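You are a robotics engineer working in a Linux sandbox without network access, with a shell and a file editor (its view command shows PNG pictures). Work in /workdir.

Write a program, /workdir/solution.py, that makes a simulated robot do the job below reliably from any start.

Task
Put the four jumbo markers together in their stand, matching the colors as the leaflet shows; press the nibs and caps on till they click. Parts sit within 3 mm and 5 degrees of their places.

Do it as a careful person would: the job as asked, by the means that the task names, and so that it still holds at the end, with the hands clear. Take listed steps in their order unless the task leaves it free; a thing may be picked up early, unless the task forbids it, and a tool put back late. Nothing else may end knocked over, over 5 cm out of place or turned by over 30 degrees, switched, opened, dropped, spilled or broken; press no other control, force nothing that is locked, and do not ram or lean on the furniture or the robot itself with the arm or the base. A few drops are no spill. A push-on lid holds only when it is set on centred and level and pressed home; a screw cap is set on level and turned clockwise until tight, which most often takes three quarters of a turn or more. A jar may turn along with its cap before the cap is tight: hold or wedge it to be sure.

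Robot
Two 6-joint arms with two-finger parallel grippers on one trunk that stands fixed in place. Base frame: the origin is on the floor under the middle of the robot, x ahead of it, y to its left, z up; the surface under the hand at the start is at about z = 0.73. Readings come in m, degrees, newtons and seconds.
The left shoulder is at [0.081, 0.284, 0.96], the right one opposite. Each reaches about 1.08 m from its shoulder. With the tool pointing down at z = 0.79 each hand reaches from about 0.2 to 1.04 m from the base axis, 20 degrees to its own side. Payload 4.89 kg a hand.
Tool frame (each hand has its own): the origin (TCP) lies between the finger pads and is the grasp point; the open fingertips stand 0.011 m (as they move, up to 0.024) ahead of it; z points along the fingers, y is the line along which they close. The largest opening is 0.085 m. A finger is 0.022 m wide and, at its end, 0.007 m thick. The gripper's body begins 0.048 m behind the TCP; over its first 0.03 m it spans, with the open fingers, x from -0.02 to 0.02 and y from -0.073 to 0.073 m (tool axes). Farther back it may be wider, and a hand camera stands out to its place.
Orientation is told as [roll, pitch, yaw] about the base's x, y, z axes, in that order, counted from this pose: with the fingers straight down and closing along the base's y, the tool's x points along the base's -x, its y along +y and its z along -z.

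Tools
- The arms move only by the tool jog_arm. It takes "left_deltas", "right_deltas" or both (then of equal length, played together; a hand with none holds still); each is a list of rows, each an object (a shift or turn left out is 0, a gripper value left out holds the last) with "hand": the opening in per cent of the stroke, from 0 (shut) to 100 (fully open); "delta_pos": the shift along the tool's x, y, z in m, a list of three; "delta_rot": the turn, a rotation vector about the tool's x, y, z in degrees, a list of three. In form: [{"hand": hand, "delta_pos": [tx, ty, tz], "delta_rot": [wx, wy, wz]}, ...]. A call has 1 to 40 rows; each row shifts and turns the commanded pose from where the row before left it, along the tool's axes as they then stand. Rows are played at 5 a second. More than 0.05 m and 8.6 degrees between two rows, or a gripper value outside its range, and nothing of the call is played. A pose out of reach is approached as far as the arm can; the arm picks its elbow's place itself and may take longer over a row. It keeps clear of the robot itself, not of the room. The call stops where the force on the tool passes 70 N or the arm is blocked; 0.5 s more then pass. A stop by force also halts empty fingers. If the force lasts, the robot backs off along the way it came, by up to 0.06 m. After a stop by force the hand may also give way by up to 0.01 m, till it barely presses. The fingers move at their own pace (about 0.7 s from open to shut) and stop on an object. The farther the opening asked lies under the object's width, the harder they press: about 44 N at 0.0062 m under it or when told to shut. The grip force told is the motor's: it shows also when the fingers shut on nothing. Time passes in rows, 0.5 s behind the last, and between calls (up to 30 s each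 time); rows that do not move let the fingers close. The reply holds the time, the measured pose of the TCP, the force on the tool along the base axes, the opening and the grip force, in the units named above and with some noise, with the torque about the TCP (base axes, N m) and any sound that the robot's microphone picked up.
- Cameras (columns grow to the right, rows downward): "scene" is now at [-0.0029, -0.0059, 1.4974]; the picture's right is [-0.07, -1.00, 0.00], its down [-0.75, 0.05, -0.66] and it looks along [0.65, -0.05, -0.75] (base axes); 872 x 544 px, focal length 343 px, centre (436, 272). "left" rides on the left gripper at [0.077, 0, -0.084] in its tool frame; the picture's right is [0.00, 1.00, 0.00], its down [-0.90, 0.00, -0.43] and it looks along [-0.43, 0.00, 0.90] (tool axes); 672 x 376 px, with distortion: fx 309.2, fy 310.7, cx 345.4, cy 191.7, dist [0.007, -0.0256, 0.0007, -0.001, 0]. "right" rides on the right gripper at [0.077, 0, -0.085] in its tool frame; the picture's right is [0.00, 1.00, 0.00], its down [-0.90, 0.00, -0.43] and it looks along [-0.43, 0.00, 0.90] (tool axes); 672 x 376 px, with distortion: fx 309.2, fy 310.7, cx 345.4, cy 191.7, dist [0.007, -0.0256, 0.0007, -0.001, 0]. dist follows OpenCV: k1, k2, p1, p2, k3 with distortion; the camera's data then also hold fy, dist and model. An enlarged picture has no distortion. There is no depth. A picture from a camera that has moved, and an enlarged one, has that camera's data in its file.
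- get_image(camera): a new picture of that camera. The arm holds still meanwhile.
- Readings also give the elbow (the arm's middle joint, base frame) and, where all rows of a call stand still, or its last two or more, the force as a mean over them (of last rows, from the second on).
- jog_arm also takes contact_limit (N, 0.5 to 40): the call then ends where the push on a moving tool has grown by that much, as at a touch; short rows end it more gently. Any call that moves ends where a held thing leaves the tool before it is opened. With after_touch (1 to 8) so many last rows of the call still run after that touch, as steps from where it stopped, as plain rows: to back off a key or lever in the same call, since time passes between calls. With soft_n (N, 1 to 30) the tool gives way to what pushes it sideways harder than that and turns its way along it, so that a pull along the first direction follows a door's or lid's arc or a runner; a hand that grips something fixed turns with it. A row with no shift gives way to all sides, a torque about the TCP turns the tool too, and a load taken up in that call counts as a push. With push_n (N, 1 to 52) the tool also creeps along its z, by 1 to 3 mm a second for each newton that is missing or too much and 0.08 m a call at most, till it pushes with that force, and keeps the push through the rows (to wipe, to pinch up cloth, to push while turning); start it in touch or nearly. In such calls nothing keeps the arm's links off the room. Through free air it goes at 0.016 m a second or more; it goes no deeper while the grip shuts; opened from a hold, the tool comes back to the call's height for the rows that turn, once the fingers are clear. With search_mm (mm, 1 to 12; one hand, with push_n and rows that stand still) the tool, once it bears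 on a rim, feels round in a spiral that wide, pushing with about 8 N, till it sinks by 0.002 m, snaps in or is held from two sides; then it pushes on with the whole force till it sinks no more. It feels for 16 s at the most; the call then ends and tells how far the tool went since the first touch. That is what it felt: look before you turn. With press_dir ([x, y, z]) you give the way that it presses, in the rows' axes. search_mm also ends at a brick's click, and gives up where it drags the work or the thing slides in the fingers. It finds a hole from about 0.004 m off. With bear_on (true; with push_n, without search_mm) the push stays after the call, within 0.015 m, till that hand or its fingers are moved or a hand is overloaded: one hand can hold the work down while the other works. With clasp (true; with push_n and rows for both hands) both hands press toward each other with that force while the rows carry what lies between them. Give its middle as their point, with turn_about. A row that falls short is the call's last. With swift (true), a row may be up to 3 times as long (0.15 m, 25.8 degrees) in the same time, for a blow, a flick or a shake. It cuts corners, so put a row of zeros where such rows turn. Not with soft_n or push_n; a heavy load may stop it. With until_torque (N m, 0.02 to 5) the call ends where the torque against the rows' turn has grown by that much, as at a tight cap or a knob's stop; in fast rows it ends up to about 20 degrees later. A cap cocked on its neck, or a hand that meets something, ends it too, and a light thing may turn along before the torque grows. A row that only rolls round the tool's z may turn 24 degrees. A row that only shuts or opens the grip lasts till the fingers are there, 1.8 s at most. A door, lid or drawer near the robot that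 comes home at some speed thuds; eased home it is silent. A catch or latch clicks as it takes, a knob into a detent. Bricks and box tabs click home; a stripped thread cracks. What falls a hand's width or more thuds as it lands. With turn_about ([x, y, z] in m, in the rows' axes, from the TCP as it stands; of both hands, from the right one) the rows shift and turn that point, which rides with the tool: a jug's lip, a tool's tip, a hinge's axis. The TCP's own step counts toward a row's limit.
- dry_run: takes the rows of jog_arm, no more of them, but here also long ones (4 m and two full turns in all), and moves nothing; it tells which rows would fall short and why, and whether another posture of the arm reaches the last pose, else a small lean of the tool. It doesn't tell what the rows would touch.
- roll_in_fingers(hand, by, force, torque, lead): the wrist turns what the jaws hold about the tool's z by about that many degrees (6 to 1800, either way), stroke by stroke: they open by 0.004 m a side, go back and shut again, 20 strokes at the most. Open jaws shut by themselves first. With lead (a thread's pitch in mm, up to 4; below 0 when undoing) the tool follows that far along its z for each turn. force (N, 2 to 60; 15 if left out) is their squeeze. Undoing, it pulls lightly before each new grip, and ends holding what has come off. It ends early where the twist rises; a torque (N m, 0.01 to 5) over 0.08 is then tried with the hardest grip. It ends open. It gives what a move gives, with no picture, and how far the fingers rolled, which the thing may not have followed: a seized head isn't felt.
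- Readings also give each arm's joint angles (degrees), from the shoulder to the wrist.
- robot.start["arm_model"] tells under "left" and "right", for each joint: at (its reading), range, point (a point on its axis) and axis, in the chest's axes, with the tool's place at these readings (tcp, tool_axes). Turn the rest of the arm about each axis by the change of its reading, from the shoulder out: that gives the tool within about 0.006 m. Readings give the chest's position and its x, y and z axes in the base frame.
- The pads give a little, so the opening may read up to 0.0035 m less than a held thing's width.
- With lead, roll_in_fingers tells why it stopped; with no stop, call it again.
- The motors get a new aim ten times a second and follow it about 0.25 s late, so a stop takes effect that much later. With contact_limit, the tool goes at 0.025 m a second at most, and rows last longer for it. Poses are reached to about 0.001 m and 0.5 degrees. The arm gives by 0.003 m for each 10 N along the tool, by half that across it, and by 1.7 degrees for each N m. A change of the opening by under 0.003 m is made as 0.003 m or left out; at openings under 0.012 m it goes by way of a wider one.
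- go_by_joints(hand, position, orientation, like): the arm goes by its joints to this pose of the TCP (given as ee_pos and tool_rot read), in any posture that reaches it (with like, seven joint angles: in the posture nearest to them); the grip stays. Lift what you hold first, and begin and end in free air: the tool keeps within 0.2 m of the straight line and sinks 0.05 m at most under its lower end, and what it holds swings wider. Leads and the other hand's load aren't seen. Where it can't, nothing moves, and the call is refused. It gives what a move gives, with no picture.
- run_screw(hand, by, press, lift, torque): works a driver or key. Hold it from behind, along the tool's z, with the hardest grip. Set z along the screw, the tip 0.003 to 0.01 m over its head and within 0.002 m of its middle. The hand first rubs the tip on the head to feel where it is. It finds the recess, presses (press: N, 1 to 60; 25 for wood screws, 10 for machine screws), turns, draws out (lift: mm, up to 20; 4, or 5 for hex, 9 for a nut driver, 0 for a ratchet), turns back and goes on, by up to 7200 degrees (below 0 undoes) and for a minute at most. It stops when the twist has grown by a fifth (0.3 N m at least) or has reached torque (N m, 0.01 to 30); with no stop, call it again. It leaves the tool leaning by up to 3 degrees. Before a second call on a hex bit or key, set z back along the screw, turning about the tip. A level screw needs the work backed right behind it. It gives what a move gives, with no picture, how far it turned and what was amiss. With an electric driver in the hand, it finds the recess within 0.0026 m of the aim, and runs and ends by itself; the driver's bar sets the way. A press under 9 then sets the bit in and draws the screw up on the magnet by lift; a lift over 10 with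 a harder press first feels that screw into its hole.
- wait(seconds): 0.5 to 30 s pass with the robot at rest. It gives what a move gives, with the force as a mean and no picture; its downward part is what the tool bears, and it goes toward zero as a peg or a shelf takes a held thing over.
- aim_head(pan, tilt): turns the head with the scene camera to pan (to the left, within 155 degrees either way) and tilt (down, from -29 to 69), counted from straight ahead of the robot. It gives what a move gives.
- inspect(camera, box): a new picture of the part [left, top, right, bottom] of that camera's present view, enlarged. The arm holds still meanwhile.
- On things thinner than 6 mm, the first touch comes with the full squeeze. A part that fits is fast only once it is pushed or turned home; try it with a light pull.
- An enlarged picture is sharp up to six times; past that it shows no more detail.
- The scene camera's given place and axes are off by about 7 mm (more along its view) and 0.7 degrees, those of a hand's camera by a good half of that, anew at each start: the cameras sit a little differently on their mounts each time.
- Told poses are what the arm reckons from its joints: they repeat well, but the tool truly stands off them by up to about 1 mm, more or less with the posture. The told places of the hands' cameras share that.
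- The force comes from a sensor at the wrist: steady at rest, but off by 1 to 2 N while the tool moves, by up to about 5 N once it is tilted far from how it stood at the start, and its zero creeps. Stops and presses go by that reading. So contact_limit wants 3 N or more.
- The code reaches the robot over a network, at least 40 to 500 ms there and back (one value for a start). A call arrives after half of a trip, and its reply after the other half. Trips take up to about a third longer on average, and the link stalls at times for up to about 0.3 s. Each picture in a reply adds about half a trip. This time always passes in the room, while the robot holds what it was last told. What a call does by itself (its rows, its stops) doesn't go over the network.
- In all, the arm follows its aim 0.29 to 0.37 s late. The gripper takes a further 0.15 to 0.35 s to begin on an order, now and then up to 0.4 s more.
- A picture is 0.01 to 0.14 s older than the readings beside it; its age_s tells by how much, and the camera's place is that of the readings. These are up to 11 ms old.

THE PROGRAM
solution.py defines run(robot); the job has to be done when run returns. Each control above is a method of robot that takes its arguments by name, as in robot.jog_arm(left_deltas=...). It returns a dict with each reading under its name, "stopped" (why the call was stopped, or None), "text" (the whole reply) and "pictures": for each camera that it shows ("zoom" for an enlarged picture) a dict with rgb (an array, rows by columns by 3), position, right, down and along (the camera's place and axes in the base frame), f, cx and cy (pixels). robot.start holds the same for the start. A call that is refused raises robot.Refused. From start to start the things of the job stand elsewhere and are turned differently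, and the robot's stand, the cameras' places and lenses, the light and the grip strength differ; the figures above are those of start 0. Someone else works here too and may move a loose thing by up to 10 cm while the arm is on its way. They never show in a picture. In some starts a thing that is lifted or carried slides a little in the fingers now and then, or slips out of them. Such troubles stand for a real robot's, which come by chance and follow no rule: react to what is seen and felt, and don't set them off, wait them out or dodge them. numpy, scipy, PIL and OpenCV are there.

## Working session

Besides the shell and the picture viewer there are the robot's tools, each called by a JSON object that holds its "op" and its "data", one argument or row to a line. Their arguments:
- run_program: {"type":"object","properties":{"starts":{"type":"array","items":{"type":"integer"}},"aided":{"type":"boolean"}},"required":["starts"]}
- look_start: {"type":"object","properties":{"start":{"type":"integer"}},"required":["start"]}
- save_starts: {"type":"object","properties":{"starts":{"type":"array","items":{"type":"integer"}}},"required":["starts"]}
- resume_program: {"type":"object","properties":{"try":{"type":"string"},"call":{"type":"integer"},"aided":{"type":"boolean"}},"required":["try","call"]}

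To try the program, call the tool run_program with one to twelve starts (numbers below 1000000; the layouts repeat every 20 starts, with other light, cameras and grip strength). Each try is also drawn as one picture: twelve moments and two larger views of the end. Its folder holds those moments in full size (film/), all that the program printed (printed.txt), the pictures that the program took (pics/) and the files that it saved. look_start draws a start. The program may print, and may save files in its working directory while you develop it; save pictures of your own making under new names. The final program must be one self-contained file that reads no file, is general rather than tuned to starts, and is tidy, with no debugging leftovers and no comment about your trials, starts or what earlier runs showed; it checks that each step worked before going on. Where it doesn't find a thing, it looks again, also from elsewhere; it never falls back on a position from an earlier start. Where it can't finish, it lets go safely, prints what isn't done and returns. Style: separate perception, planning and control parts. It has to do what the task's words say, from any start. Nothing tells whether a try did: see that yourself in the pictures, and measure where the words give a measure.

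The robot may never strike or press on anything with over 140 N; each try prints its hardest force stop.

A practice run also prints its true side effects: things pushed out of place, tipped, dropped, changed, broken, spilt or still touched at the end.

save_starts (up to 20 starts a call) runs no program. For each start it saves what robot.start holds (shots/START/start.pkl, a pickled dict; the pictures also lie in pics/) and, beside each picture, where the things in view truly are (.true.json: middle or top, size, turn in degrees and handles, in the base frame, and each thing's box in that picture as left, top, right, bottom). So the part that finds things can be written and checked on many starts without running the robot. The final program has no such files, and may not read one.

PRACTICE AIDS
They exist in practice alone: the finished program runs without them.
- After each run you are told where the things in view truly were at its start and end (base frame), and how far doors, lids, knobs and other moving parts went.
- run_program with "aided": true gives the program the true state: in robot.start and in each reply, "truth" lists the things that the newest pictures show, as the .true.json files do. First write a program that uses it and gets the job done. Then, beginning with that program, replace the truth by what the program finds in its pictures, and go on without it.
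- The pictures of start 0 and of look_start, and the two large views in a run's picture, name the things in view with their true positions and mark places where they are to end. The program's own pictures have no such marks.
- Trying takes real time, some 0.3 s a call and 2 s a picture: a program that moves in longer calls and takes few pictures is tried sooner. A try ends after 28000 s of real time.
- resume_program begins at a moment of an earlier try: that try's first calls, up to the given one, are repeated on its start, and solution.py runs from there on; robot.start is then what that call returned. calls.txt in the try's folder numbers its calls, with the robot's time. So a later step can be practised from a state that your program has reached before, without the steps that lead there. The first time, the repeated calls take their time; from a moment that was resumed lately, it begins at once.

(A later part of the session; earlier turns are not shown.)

```bash
cd /workdir && md5sum solution.py && cat dev/ends.py && python dev/ends.py 060_ && for d in runs/060_start6*; do echo "$d: $(tr '\n' '|' < $d/printed.txt)"; done
```

```text
2feb5d870f172e028a3bd350bf535072  solution.py
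import sys,glob
from PIL import Image, ImageDraw
ds=sorted(d for p in sys.argv[1:] for d in glob.glob(f'/workdir/runs/{p}*'))
W,H=500,270; M=Image.new('RGB',(3*W,H*((len(ds)+2)//3)))
for k,d in enumerate(ds):
    im=Image.open(sorted(glob.glob(d+'/film/*'))[-1]).convert('RGB').crop((70,50,570,320))
    ImageDraw.Draw(im).text((4,4),d.split('/')[-1],fill=(255,0,0)); M.paste(im,(k%3*W,k//3*H))
M.save('/tmp/ends.png')
runs/060_start600: All four markers are put together.|
runs/060_start601: green nib: it slipped out of the fingers|All four markers are put together.|
runs/060_start602: pink core: it slipped out of the fingers|yellow nib: it isn't where it was seen before|All four markers are put together.|
runs/060_start603: All four markers are put together.|
runs/060_start604: All four markers are put together.|
runs/060_start605: blue cap: it slipped out of the fingers|All four markers are put together.|
runs/060_start606: All four markers are put together.|
runs/060_start607: blue nib: it slipped out of the fingers|All four markers are put together.|
runs/060_start608: pink cap: it isn't where it was seen before|All four markers are put together.|
runs/060_start609: All four markers are put together.|
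runs/060_start610: All four markers are put together.|
runs/060_start611: All four markers are put together.|
```

View /tmp/ends.png

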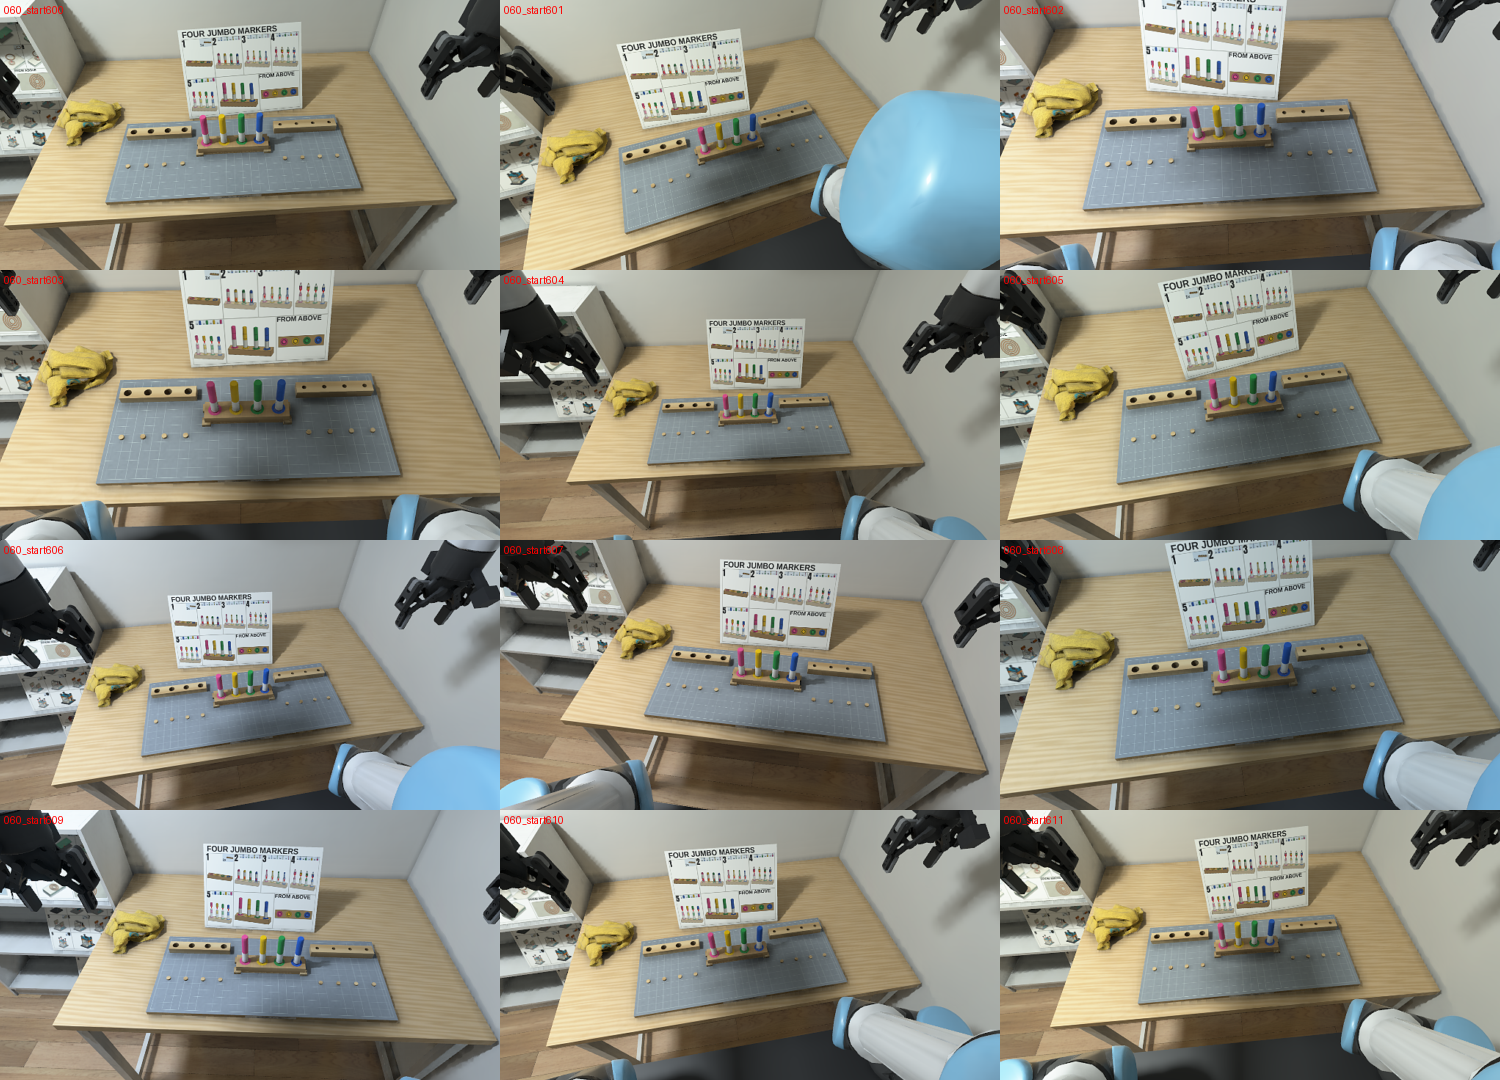

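{"op": "run_program", "data": {
  "starts": [612,613,614,615,616,617,618,619]
}}

```text
start 612: the program ran to its end; ended at 1311 s after 774 calls; force stops 0; side effects: none; picture: runs/061_start612/film.png
truly, at the start (base frame, m): pink jumbo barrel middle [0.535, 0.228, 0.789], turned -90.0 degrees; pink ink core middle [0.535, -0.374, 0.791], turned -90.0 degrees; yellow jumbo barrel middle [0.535, 0.116, 0.789], turned -90.0 degrees; yellow ink core middle [0.535, -0.206, 0.791], turned -90.0 degrees; green jumbo barrel middle [0.535, 0.284, 0.789], turned -90.0 degrees; green ink core middle [0.535, -0.318, 0.791], turned -90.0 degrees; blue jumbo barrel middle [0.535, 0.172, 0.789], turned -90.0 degrees; blue ink core middle [0.535, -0.262, 0.791], turned -90.0 degrees; pink jumbo nib middle [0.375, 0.321, 0.757], turned -24.0 degrees; pink jumbo cap middle [0.351, -0.021, 0.757], turned 109.0 degrees; yellow jumbo nib middle [0.358, -0.202, 0.757], turned -142.0 degrees; yellow jumbo cap middle [0.446, -0.344, 0.757], turned 27.0 degrees; green jumbo nib middle [0.49, 0.317, 0.757], turned -44.0 degrees; green jumbo cap middle [0.582, -0.344, 0.757], turned 59.0 degrees; blue jumbo nib middle [0.634, 0.257, 0.74], turned -11.0 degrees; blue jumbo cap middle [0.537, -0.441, 0.74], turned 132.0 degrees
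truly, at the end (base frame, m): pink jumbo barrel middle [0.464, 0.039, 0.794], turned -91.0 degrees; yellow jumbo barrel middle [0.464, -0.017, 0.794], turned -91.0 degrees; green jumbo barrel middle [0.465, -0.072, 0.794], turned -90.0 degrees; blue jumbo barrel middle [0.465, -0.129, 0.794], turned -90.0 degrees; pink jumbo nib middle [0.464, 0.039, 0.854], turned 171.0 degrees; pink jumbo cap middle [0.464, 0.039, 0.871], turned -170.0 degrees; yellow jumbo nib middle [0.464, -0.017, 0.854], turned 166.0 degrees; yellow jumbo cap middle [0.464, -0.017, 0.871], turned -166.0 degrees; green jumbo nib middle [0.465, -0.072, 0.854], turned 171.0 degrees; green jumbo cap middle [0.465, -0.072, 0.871], turned -168.0 degrees; blue jumbo nib middle [0.465, -0.129, 0.854], turned 89.0 degrees; blue jumbo cap middle [0.465, -0.129, 0.871], turned -168.0 degrees
All four markers are put together.

start 613: the program ran to its end; ended at 1114 s after 763 calls; force stops 0; side effects: none; picture: runs/061_start613/film.png
truly, at the start (base frame, m): pink jumbo barrel middle [0.685, 0.278, 0.789], turned -90.0 degrees; pink ink core middle [0.685, -0.324, 0.791], turned -90.0 degrees; yellow jumbo barrel middle [0.685, 0.166, 0.789], turned -90.0 degrees; yellow ink core middle [0.685, -0.156, 0.791], turned -90.0 degrees; green jumbo barrel middle [0.685, 0.334, 0.789], turned -90.0 degrees; green ink core middle [0.685, -0.268, 0.791], turned -90.0 degrees; blue jumbo barrel middle [0.685, 0.222, 0.789], turned -90.0 degrees; blue ink core middle [0.685, -0.212, 0.791], turned -90.0 degrees; pink jumbo nib middle [0.514, 0.216, 0.757], turned 162.0 degrees; pink jumbo cap middle [0.558, 0.077, 0.757], turned 2.0 degrees; yellow jumbo nib middle [0.592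, 0.182, 0.757], turned 101.0 degrees; yellow jumbo cap middle [0.498, -0.292, 0.757], turned -68.0 degrees; green jumbo nib middle [0.575, 0.306, 0.757], turned -100.0 degrees; green jumbo cap middle [0.702, -0.397, 0.74], turned -48.0 degrees; blue jumbo nib middle [0.717, 0.237, 0.757], turned -117.0 degrees; blue jumbo cap middle [0.627, -0.416, 0.74], turned 138.0 degrees
truly, at the end (base frame, m): pink jumbo barrel middle [0.614, 0.089, 0.794], turned -88.0 degrees; pink ink core middle [0.613, 0.089, 0.804], turned -88.0 degrees; yellow jumbo barrel middle [0.614, 0.033, 0.794], turned -90.0 degrees; yellow ink core middle [0.614, 0.032, 0.804], turned -89.0 degrees; green jumbo barrel middle [0.614, -0.023, 0.794], turned -90.0 degrees; green ink core middle [0.614, -0.023, 0.804], turned -90.0 degrees; blue jumbo barrel middle [0.614, -0.08, 0.794], turned -90.0 degrees; blue ink core middle [0.614, -0.08, 0.804], turned -91.0 degrees; pink jumbo nib middle [0.614, 0.089, 0.854], turned -172.0 degrees; pink jumbo cap middle [0.614, 0.089, 0.871], turned 166.0 degrees; yellow jumbo nib middle [0.614, 0.033, 0.854], turned -170.0 degrees; yellow jumbo cap middle [0.614, 0.033, 0.871], turned 172.0 degrees; green jumbo nib middle [0.614, -0.023, 0.854], turned 170.0 degrees; green jumbo cap middle [0.614, -0.023, 0.871], turned -101.0 degrees; blue jumbo nib middle [0.614, -0.08, 0.854], turned 152.0 degrees; blue jumbo cap middle [0.614, -0.08, 0.871], turned -179.0 degrees
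All four markers are put together.

start 614: the program ran to its end; ended at 1758 s after 1189 calls; force stops 0; side effects: jm barrel blue on the floor; jm core blue on the floor; picture: runs/061_start614/film.png
truly, at the start (base frame, m): pink jumbo barrel middle [0.735, 0.178, 0.789], turned -90.0 degrees; pink ink core middle [0.735, -0.424, 0.791], turned -90.0 degrees; yellow jumbo barrel middle [0.735, 0.066, 0.789], turned -90.0 degrees; yellow ink core middle [0.735, -0.256, 0.791], turned -90.0 degrees; green jumbo barrel middle [0.735, 0.234, 0.789], turned -90.0 degrees; green ink core middle [0.735, -0.368, 0.791], turned -90.0 degrees; blue jumbo barrel middle [0.735, 0.122, 0.789], turned -90.0 degrees; blue ink core middle [0.735, -0.312, 0.791], turned -90.0 degrees; pink jumbo nib middle [0.554, 0.11, 0.757], turned 19.0 degrees; pink jumbo cap middle [0.579, -0.24, 0.757], turned 9.0 degrees; yellow jumbo nib middle [0.521, 0.248, 0.757], turned 13.0 degrees; yellow jumbo cap middle [0.549, -0.416, 0.757], turned 25.0 degrees; green jumbo nib middle [0.825, 0.183, 0.74], turned -81.0 degrees; green jumbo cap middle [0.682, -0.4, 0.757], turned 90.0 degrees; blue jumbo nib middle [0.656, 0.316, 0.74], turned 93.0 degrees; blue jumbo cap middle [0.52, -0.459, 0.757], turned 32.0 degrees
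truly, at the end (base frame, m): pink jumbo barrel middle [0.664, -0.011, 0.794], turned -91.0 degrees; pink ink core middle [0.664, -0.01, 0.804], turned -88.0 degrees; yellow jumbo barrel middle [0.664, -0.067, 0.794], turned -90.0 degrees; yellow ink core middle [0.664, -0.066, 0.804], turned -84.0 degrees; green jumbo barrel middle [0.664, -0.123, 0.794], turned -89.0 degrees; green ink core middle [0.664, -0.123, 0.804], turned -94.0 degrees; blue jumbo barrel middle [0.313, 0.147, 0.01], turned -93.0 degrees; blue ink core middle [0.231, 0.151, 0.007], turned -96.0 degrees; pink jumbo nib middle [0.664, -0.011, 0.854], turned 59.0 degrees; pink jumbo cap middle [0.664, -0.011, 0.871], turned 165.0 degrees; yellow jumbo nib middle [0.664, -0.067, 0.854], turned 170.0 degrees; yellow jumbo cap middle [0.664, -0.067, 0.871], turned 166.0 degrees; green jumbo nib middle [0.664, -0.123, 0.854], turned 153.0 degrees; green jumbo cap middle [0.664, -0.123, 0.871], turned -179.0 degrees; blue jumbo nib middle [0.54, 0.124, 0.757], turned 90.0 degrees; blue jumbo cap middle [0.522, -0.458, 0.757], turned 27.0 degrees
pink nib: it isn't where it was seen before
blue nib: its marker can't be made out
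blue nib: its marker can't be made out
blue nib: its marker can't be made out
blue nib: its marker can't be made out
blue nib: its marker can't be made out
blue nib: its marker can't be made out
blue nib: its marker can't be made out
blue nib: its marker can't be made out
Not done: blue nib, blue cap.

start 615: the program ran to its end; ended at 1175 s after 718 calls; force stops 0; side effects: none; picture: runs/061_start615/film.png
truly, at the start (base frame, m): pink jumbo barrel middle [0.635, 0.178, 0.789], turned -90.0 degrees; pink ink core middle [0.635, -0.424, 0.791], turned -90.0 degrees; yellow jumbo barrel middle [0.635, 0.066, 0.789], turned -90.0 degrees; yellow ink core middle [0.635, -0.256, 0.791], turned -90.0 degrees; green jumbo barrel middle [0.635, 0.234, 0.789], turned -90.0 degrees; green ink core middle [0.635, -0.368, 0.791], turned -90.0 degrees; blue jumbo barrel middle [0.635, 0.122, 0.789], turned -90.0 degrees; blue ink core middle [0.635, -0.312, 0.791], turned -90.0 degrees; pink jumbo nib middle [0.54, 0.301, 0.74], turned -45.0 degrees; pink jumbo cap middle [0.503, -0.208, 0.757], turned 100.0 degrees; yellow jumbo nib middle [0.454, -0.098, 0.757], turned -42.0 degrees; yellow jumbo cap middle [0.582, -0.314, 0.757], turned 25.0 degrees; green jumbo nib middle [0.486, 0.321, 0.74], turned -19.0 degrees; green jumbo cap middle [0.596, -0.417, 0.757], turned -141.0 degrees; blue jumbo nib middle [0.466, 0.127, 0.757], turned -134.0 degrees; blue jumbo cap middle [0.537, -0.415, 0.757], turned -88.0 degrees
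truly, at the end (base frame, m): pink jumbo barrel middle [0.564, -0.01, 0.794], turned -90.0 degrees; yellow jumbo barrel middle [0.565, -0.066, 0.794], turned -90.0 degrees; yellow ink core middle [0.565, -0.066, 0.804], turned -88.0 degrees; green jumbo barrel middle [0.564, -0.122, 0.794], turned -91.0 degrees; blue jumbo barrel middle [0.564, -0.178, 0.794], turned -90.0 degrees; pink jumbo nib middle [0.564, -0.01, 0.854], turned -180.0 degrees; pink jumbo cap middle [0.564, -0.01, 0.871], turned -173.0 degrees; yellow jumbo nib middle [0.565, -0.066, 0.854], turned 174.0 degrees; yellow jumbo cap middle [0.565, -0.066, 0.871], turned -169.0 degrees; green jumbo nib middle [0.564, -0.122, 0.854], turned -180.0 degrees; green jumbo cap middle [0.564, -0.122, 0.871], turned 172.0 degrees; blue jumbo nib middle [0.564, -0.178, 0.854], turned 172.0 degrees; blue jumbo cap middle [0.564, -0.178, 0.871], turned 166.0 degrees
All four markers are put together.

start 616: the program ran to its end; ended at 1127 s after 748 calls; force stops 0; side effects: none; picture: runs/061_start616/film.png
truly, at the start (base frame, m): pink jumbo barrel middle [0.635, 0.228, 0.789], turned -90.0 degrees; pink ink core middle [0.635, -0.374, 0.791], turned -90.0 degrees; yellow jumbo barrel middle [0.635, 0.116, 0.789], turned -90.0 degrees; yellow ink core middle [0.635, -0.206, 0.791], turned -90.0 degrees; green jumbo barrel middle [0.635, 0.284, 0.789], turned -90.0 degrees; green ink core middle [0.635, -0.318, 0.791], turned -90.0 degrees; blue jumbo barrel middle [0.635, 0.172, 0.789], turned -90.0 degrees; blue ink core middle [0.635, -0.262, 0.791], turned -90.0 degrees; pink jumbo nib middle [0.685, 0.303, 0.757], turned 74.0 degrees; pink jumbo cap middle [0.433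, -0.183, 0.757], turned -118.0 degrees; yellow jumbo nib middle [0.423, 0.279, 0.757], turned 68.0 degrees; yellow jumbo cap middle [0.439, -0.323, 0.757], turned 45.0 degrees; green jumbo nib middle [0.534, 0.352, 0.74], turned 158.0 degrees; green jumbo cap middle [0.426, -0.365, 0.757], turned -117.0 degrees; blue jumbo nib middle [0.667, 0.211, 0.757], turned 123.0 degrees; blue jumbo cap middle [0.554, -0.278, 0.757], turned -46.0 degrees
truly, at the end (base frame, m): pink jumbo barrel middle [0.565, 0.04, 0.794], turned -85.0 degrees; yellow jumbo barrel middle [0.565, -0.017, 0.794], turned -91.0 degrees; yellow ink core middle [0.565, -0.017, 0.804], turned -93.0 degrees; green jumbo barrel middle [0.565, -0.072, 0.794], turned -90.0 degrees; blue jumbo barrel middle [0.564, -0.128, 0.794], turned -90.0 degrees; pink jumbo nib middle [0.565, 0.04, 0.854], turned -176.0 degrees; pink jumbo cap middle [0.565, 0.04, 0.871], turned 165.0 degrees; yellow jumbo nib middle [0.565, -0.017, 0.854], turned -170.0 degrees; yellow jumbo cap middle [0.565, -0.017, 0.871], turned -166.0 degrees; green jumbo nib middle [0.565, -0.072, 0.854], turned 170.0 degrees; green jumbo cap middle [0.565, -0.072, 0.871], turned 171.0 degrees; blue jumbo nib middle [0.564, -0.128, 0.854], turned -171.0 degrees; blue jumbo cap middle [0.564, -0.128, 0.871], turned 172.0 degrees
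All four markers are put together.

start 617: the program ran to its end; ended at 1227 s after 832 calls; force stops 0; side effects: none; picture: runs/061_start617/film.png
truly, at the start (base frame, m): pink jumbo barrel middle [0.635, 0.278, 0.789], turned -90.0 degrees; pink ink core middle [0.635, -0.324, 0.791], turned -90.0 degrees; yellow jumbo barrel middle [0.635, 0.166, 0.789], turned -90.0 degrees; yellow ink core middle [0.635, -0.156, 0.791], turned -90.0 degrees; green jumbo barrel middle [0.635, 0.334, 0.789], turned -90.0 degrees; green ink core middle [0.635, -0.268, 0.791], turned -90.0 degrees; blue jumbo barrel middle [0.635, 0.222, 0.789], turned -90.0 degrees; blue ink core middle [0.635, -0.212, 0.791], turned -90.0 degrees; pink jumbo nib middle [0.511, 0.417, 0.74], turned -92.0 degrees; pink jumbo cap middle [0.456, -0.158, 0.757], turned -164.0 degrees; yellow jumbo nib middle [0.463, 0.056, 0.757], turned 62.0 degrees; yellow jumbo cap middle [0.585, -0.407, 0.74], turned -115.0 degrees; green jumbo nib middle [0.588, 0.241, 0.757], turned 160.0 degrees; green jumbo cap middle [0.572, -0.335, 0.757], turned 65.0 degrees; blue jumbo nib middle [0.429, 0.395, 0.74], turned 93.0 degrees; blue jumbo cap middle [0.477, -0.39, 0.74], turned -100.0 degrees
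truly, at the end (base frame, m): pink jumbo barrel middle [0.564, 0.089, 0.794], turned -89.0 degrees; yellow jumbo barrel middle [0.565, 0.033, 0.794], turned -90.0 degrees; yellow ink core middle [0.565, 0.034, 0.804], turned -91.0 degrees; green jumbo barrel middle [0.565, -0.023, 0.794], turned -89.0 degrees; blue jumbo barrel middle [0.565, -0.078, 0.794], turned -90.0 degrees; blue ink core middle [0.565, -0.078, 0.804], turned -90.0 degrees; pink jumbo nib middle [0.564, 0.089, 0.854], turned 180.0 degrees; pink jumbo cap middle [0.564, 0.089, 0.871], turned 163.0 degrees; yellow jumbo nib middle [0.565, 0.033, 0.854], turned -170.0 degrees; yellow jumbo cap middle [0.565, 0.033, 0.871], turned 169.0 degrees; green jumbo nib middle [0.565, -0.023, 0.854], turned -172.0 degrees; green jumbo cap middle [0.565, -0.023, 0.871], turned -168.0 degrees; blue jumbo nib middle [0.565, -0.078, 0.854], turned -79.0 degrees; blue jumbo cap middle [0.565, -0.078, 0.871], turned 167.0 degrees
All four markers are put together.

start 618: the program ran to its end; ended at 1372 s after 790 calls; force stops 0; side effects: none; picture: runs/061_start618/film.png
truly, at the start (base frame, m): pink jumbo barrel middle [0.635, 0.228, 0.789], turned -90.0 degrees; pink ink core middle [0.635, -0.374, 0.791], turned -90.0 degrees; yellow jumbo barrel middle [0.635, 0.116, 0.789], turned -90.0 degrees; yellow ink core middle [0.635, -0.206, 0.791], turned -90.0 degrees; green jumbo barrel middle [0.635, 0.284, 0.789], turned -90.0 degrees; green ink core middle [0.635, -0.318, 0.791], turned -90.0 degrees; blue jumbo barrel middle [0.635, 0.172, 0.789], turned -90.0 degrees; blue ink core middle [0.635, -0.262, 0.791], turned -90.0 degrees; pink jumbo nib middle [0.671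, 0.165, 0.757], turned 30.0 degrees; pink jumbo cap middle [0.422, 0.018, 0.757], turned -20.0 degrees; yellow jumbo nib middle [0.576, 0.113, 0.757], turned 6.0 degrees; yellow jumbo cap middle [0.561, -0.394, 0.757], turned 47.0 degrees; green jumbo nib middle [0.564, 0.35, 0.74], turned 169.0 degrees; green jumbo cap middle [0.66, -0.463, 0.74], turned 148.0 degrees; blue jumbo nib middle [0.552, 0.246, 0.757], turned -8.0 degrees; blue jumbo cap middle [0.577, -0.464, 0.74], turned 73.0 degrees
truly, at the end (base frame, m): pink jumbo barrel middle [0.564, 0.038, 0.794], turned -89.0 degrees; yellow jumbo barrel middle [0.565, -0.018, 0.794], turned -90.0 degrees; yellow ink core middle [0.565, -0.018, 0.804], turned -91.0 degrees; green jumbo barrel middle [0.565, -0.073, 0.794], turned -89.0 degrees; blue jumbo barrel middle [0.565, -0.13, 0.794], turned -92.0 degrees; pink jumbo nib middle [0.564, 0.038, 0.854], turned -162.0 degrees; pink jumbo cap middle [0.564, 0.038, 0.871], turned 165.0 degrees; yellow jumbo nib middle [0.565, -0.018, 0.854], turned 163.0 degrees; yellow jumbo cap middle [0.565, -0.018, 0.871], turned -169.0 degrees; green jumbo nib middle [0.565, -0.073, 0.854], turned 152.0 degrees; green jumbo cap middle [0.565, -0.073, 0.871], turned 180.0 degrees; blue jumbo nib middle [0.565, -0.13, 0.854], turned 169.0 degrees; blue jumbo cap middle [0.565, -0.13, 0.871], turned 180.0 degrees
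All four markers are put together.

start 619: the program ran to its end; ended at 1076 s after 723 calls; force stops 0; side effects: none; picture: runs/061_start619/film.png
truly, at the start (base frame, m): pink jumbo barrel middle [0.535, 0.228, 0.789], turned -90.0 degrees; pink ink core middle [0.535, -0.374, 0.791], turned -90.0 degrees; yellow jumbo barrel middle [0.535, 0.116, 0.789], turned -90.0 degrees; yellow ink core middle [0.535, -0.206, 0.791], turned -90.0 degrees; green jumbo barrel middle [0.535, 0.284, 0.789], turned -90.0 degrees; green ink core middle [0.535, -0.318, 0.791], turned -90.0 degrees; blue jumbo barrel middle [0.535, 0.172, 0.789], turned -90.0 degrees; blue ink core middle [0.535, -0.262, 0.791], turned -90.0 degrees; pink jumbo nib middle [0.483, 0.295, 0.757], turned 166.0 degrees; pink jumbo cap middle [0.347, -0.1, 0.757], turned 59.0 degrees; yellow jumbo nib middle [0.352, -0.022, 0.757], turned 65.0 degrees; yellow jumbo cap middle [0.339, -0.262, 0.757], turned -110.0 degrees; green jumbo nib middle [0.377, 0.36, 0.74], turned 87.0 degrees; green jumbo cap middle [0.462, -0.306, 0.757], turned -85.0 degrees; blue jumbo nib middle [0.339, 0.319, 0.757], turned 84.0 degrees; blue jumbo cap middle [0.417, -0.351, 0.757], turned -3.0 degrees
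truly, at the end (base frame, m): pink jumbo barrel middle [0.464, 0.039, 0.794], turned -89.0 degrees; yellow jumbo barrel middle [0.464, -0.016, 0.794], turned -90.0 degrees; green jumbo barrel middle [0.464, -0.072, 0.794], turned -90.0 degrees; blue jumbo barrel middle [0.464, -0.129, 0.794], turned -90.0 degrees; pink jumbo nib middle [0.464, 0.039, 0.854], turned -171.0 degrees; pink jumbo cap middle [0.464, 0.039, 0.871], turned -171.0 degrees; yellow jumbo nib middle [0.464, -0.016, 0.854], turned -170.0 degrees; yellow jumbo cap middle [0.464, -0.016, 0.871], turned 179.0 degrees; green jumbo nib middle [0.464, -0.072, 0.854], turned 179.0 degrees; green jumbo cap middle [0.464, -0.072, 0.871], turned 173.0 degrees; blue jumbo nib middle [0.464, -0.129, 0.854], turned -170.0 degrees; blue jumbo cap middle [0.464, -0.129, 0.871], turned 170.0 degrees
All four markers are put together.
```

View /workdir/runs/061_start614/film.png

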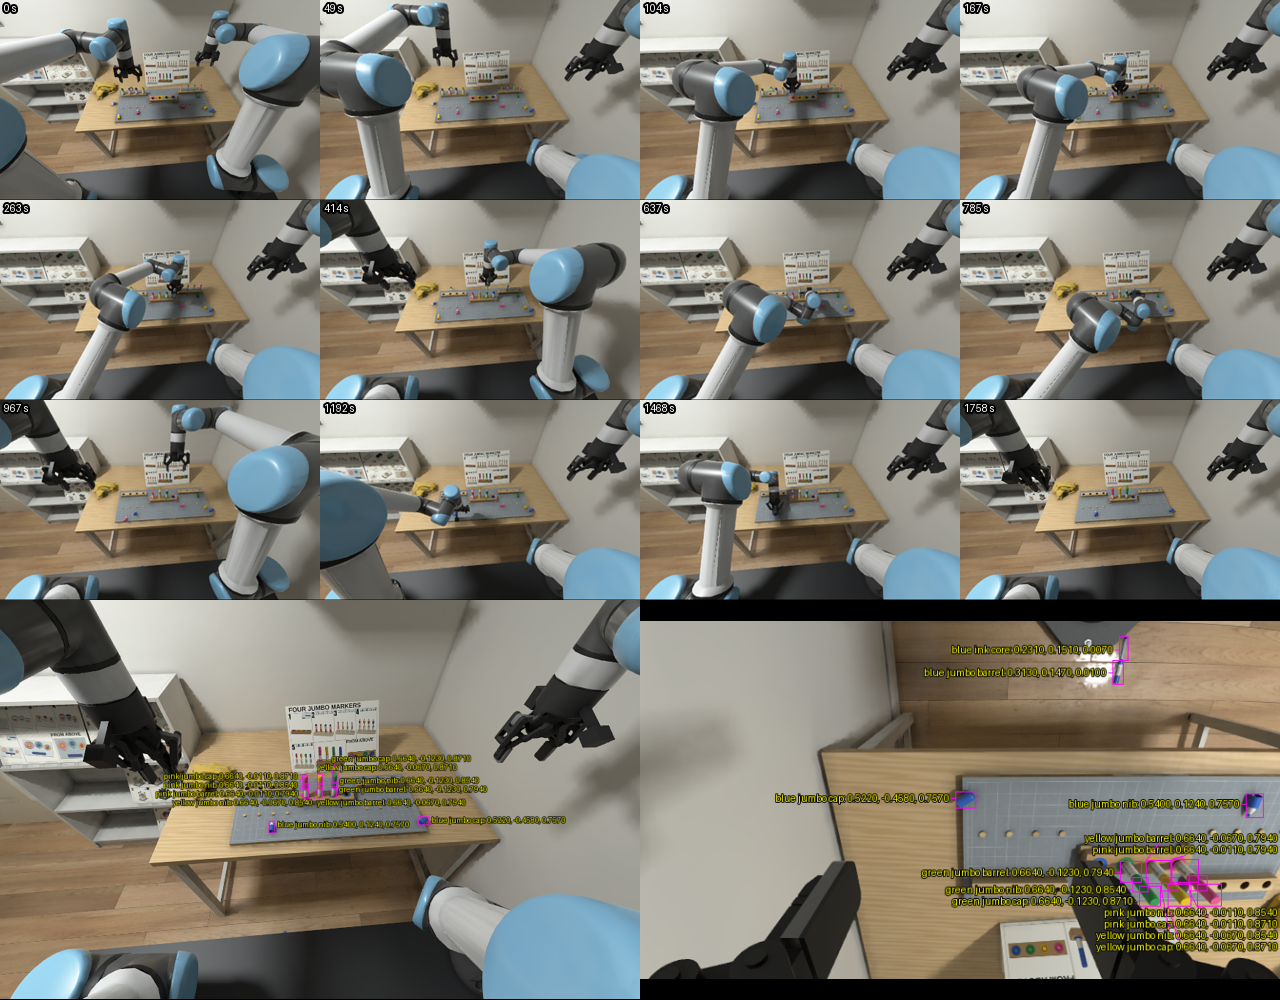

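```bash
cd /workdir && cp -r src src_061 2>/dev/null; wc runs/061_start614/calls.txt; head -c 1500 runs/061_start614/calls.txt; echo; ls runs/061_start614 | head; ls runs/061_start614/pics | wc -l; ls runs/061_start614/film
```

```text
 1189  4756 24045 runs/061_start614/calls.txt
1 2.8 s jog_arm
2 5.8 s jog_arm
3 5.9 s get_image
4 6.4 s inspect
5 7.3 s dry_run
6 9.2 s jog_arm
7 9.3 s dry_run
8 13.1 s jog_arm
9 13.2 s inspect
10 13.4 s inspect
11 13.7 s dry_run
12 17.1 s jog_arm
13 17.3 s inspect
14 17.6 s dry_run
15 21.0 s jog_arm
16 21.1 s inspect
17 21.6 s dry_run
18 24.8 s jog_arm
19 24.9 s inspect
20 25.4 s dry_run
21 28.8 s jog_arm
22 28.9 s inspect
23 29.4 s dry_run
24 31.6 s jog_arm
25 31.7 s inspect
26 32.3 s dry_run
27 34.7 s jog_arm
28 34.8 s inspect
29 35.7 s dry_run
30 39.5 s jog_arm
31 39.6 s inspect
32 40.1 s dry_run
33 41.7 s jog_arm
34 41.9 s inspect
35 42.4 s dry_run
36 45.0 s jog_arm
37 45.1 s inspect
38 49.3 s dry_run
39 52.1 s jog_arm
40 52.3 s dry_run
41 55.9 s jog_arm
42 56.0 s inspect
43 56.2 s inspect
44 56.5 s dry_run
45 59.9 s jog_arm
46 60.1 s inspect
47 60.5 s dry_run
48 63.9 s jog_arm
49 64.0 s inspect
50 64.3 s dry_run
51 67.8 s jog_arm
52 67.9 s inspect
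53 68.4 s dry_run
54 71.2 s jog_arm
55 71.3 s inspect
56 74.7 s dry_run
57 77.5 s jog_arm
58 77.6 s dry_run
59 79.6 s jog_arm
60 83.2 s jog_arm
61 83.4 s inspect
62 84.9 s jog_arm
63 86.3 s jog_arm
64 87.7 s jog_arm
65 91.1 s jog_arm
66 92.5 s jog_arm
67 94.3 s jog_arm
68 94.5 s dry_run
69 98.1 s jog_arm
70 98.2 s inspect
71 100.3 s jog_arm
72 100.4 s inspect
73 102.2 s jog_arm
74 103.5 s jog_arm
75 105.0 s jog_arm
76 106.1 s wait
77 107.2 s wait
78 108.3 s wait
79 110.5 s jog_arm
80 114.1 s jog_arm
81 115.5 s jog_arm
82 116.9 s jog_arm
83 118.3 s jog_arm
84 119.7 s jog_a
calls.txt
film
film.png
pics
printed.txt
solution.py
370
00_0s.png
01_49s.png
02_104s.png
03_167s.png
04_263s.png
05_414s.png
06_637s.png
07_785s.png
08_967s.png
09_1192s.png
10_1468s.png
11_1758s.png
```

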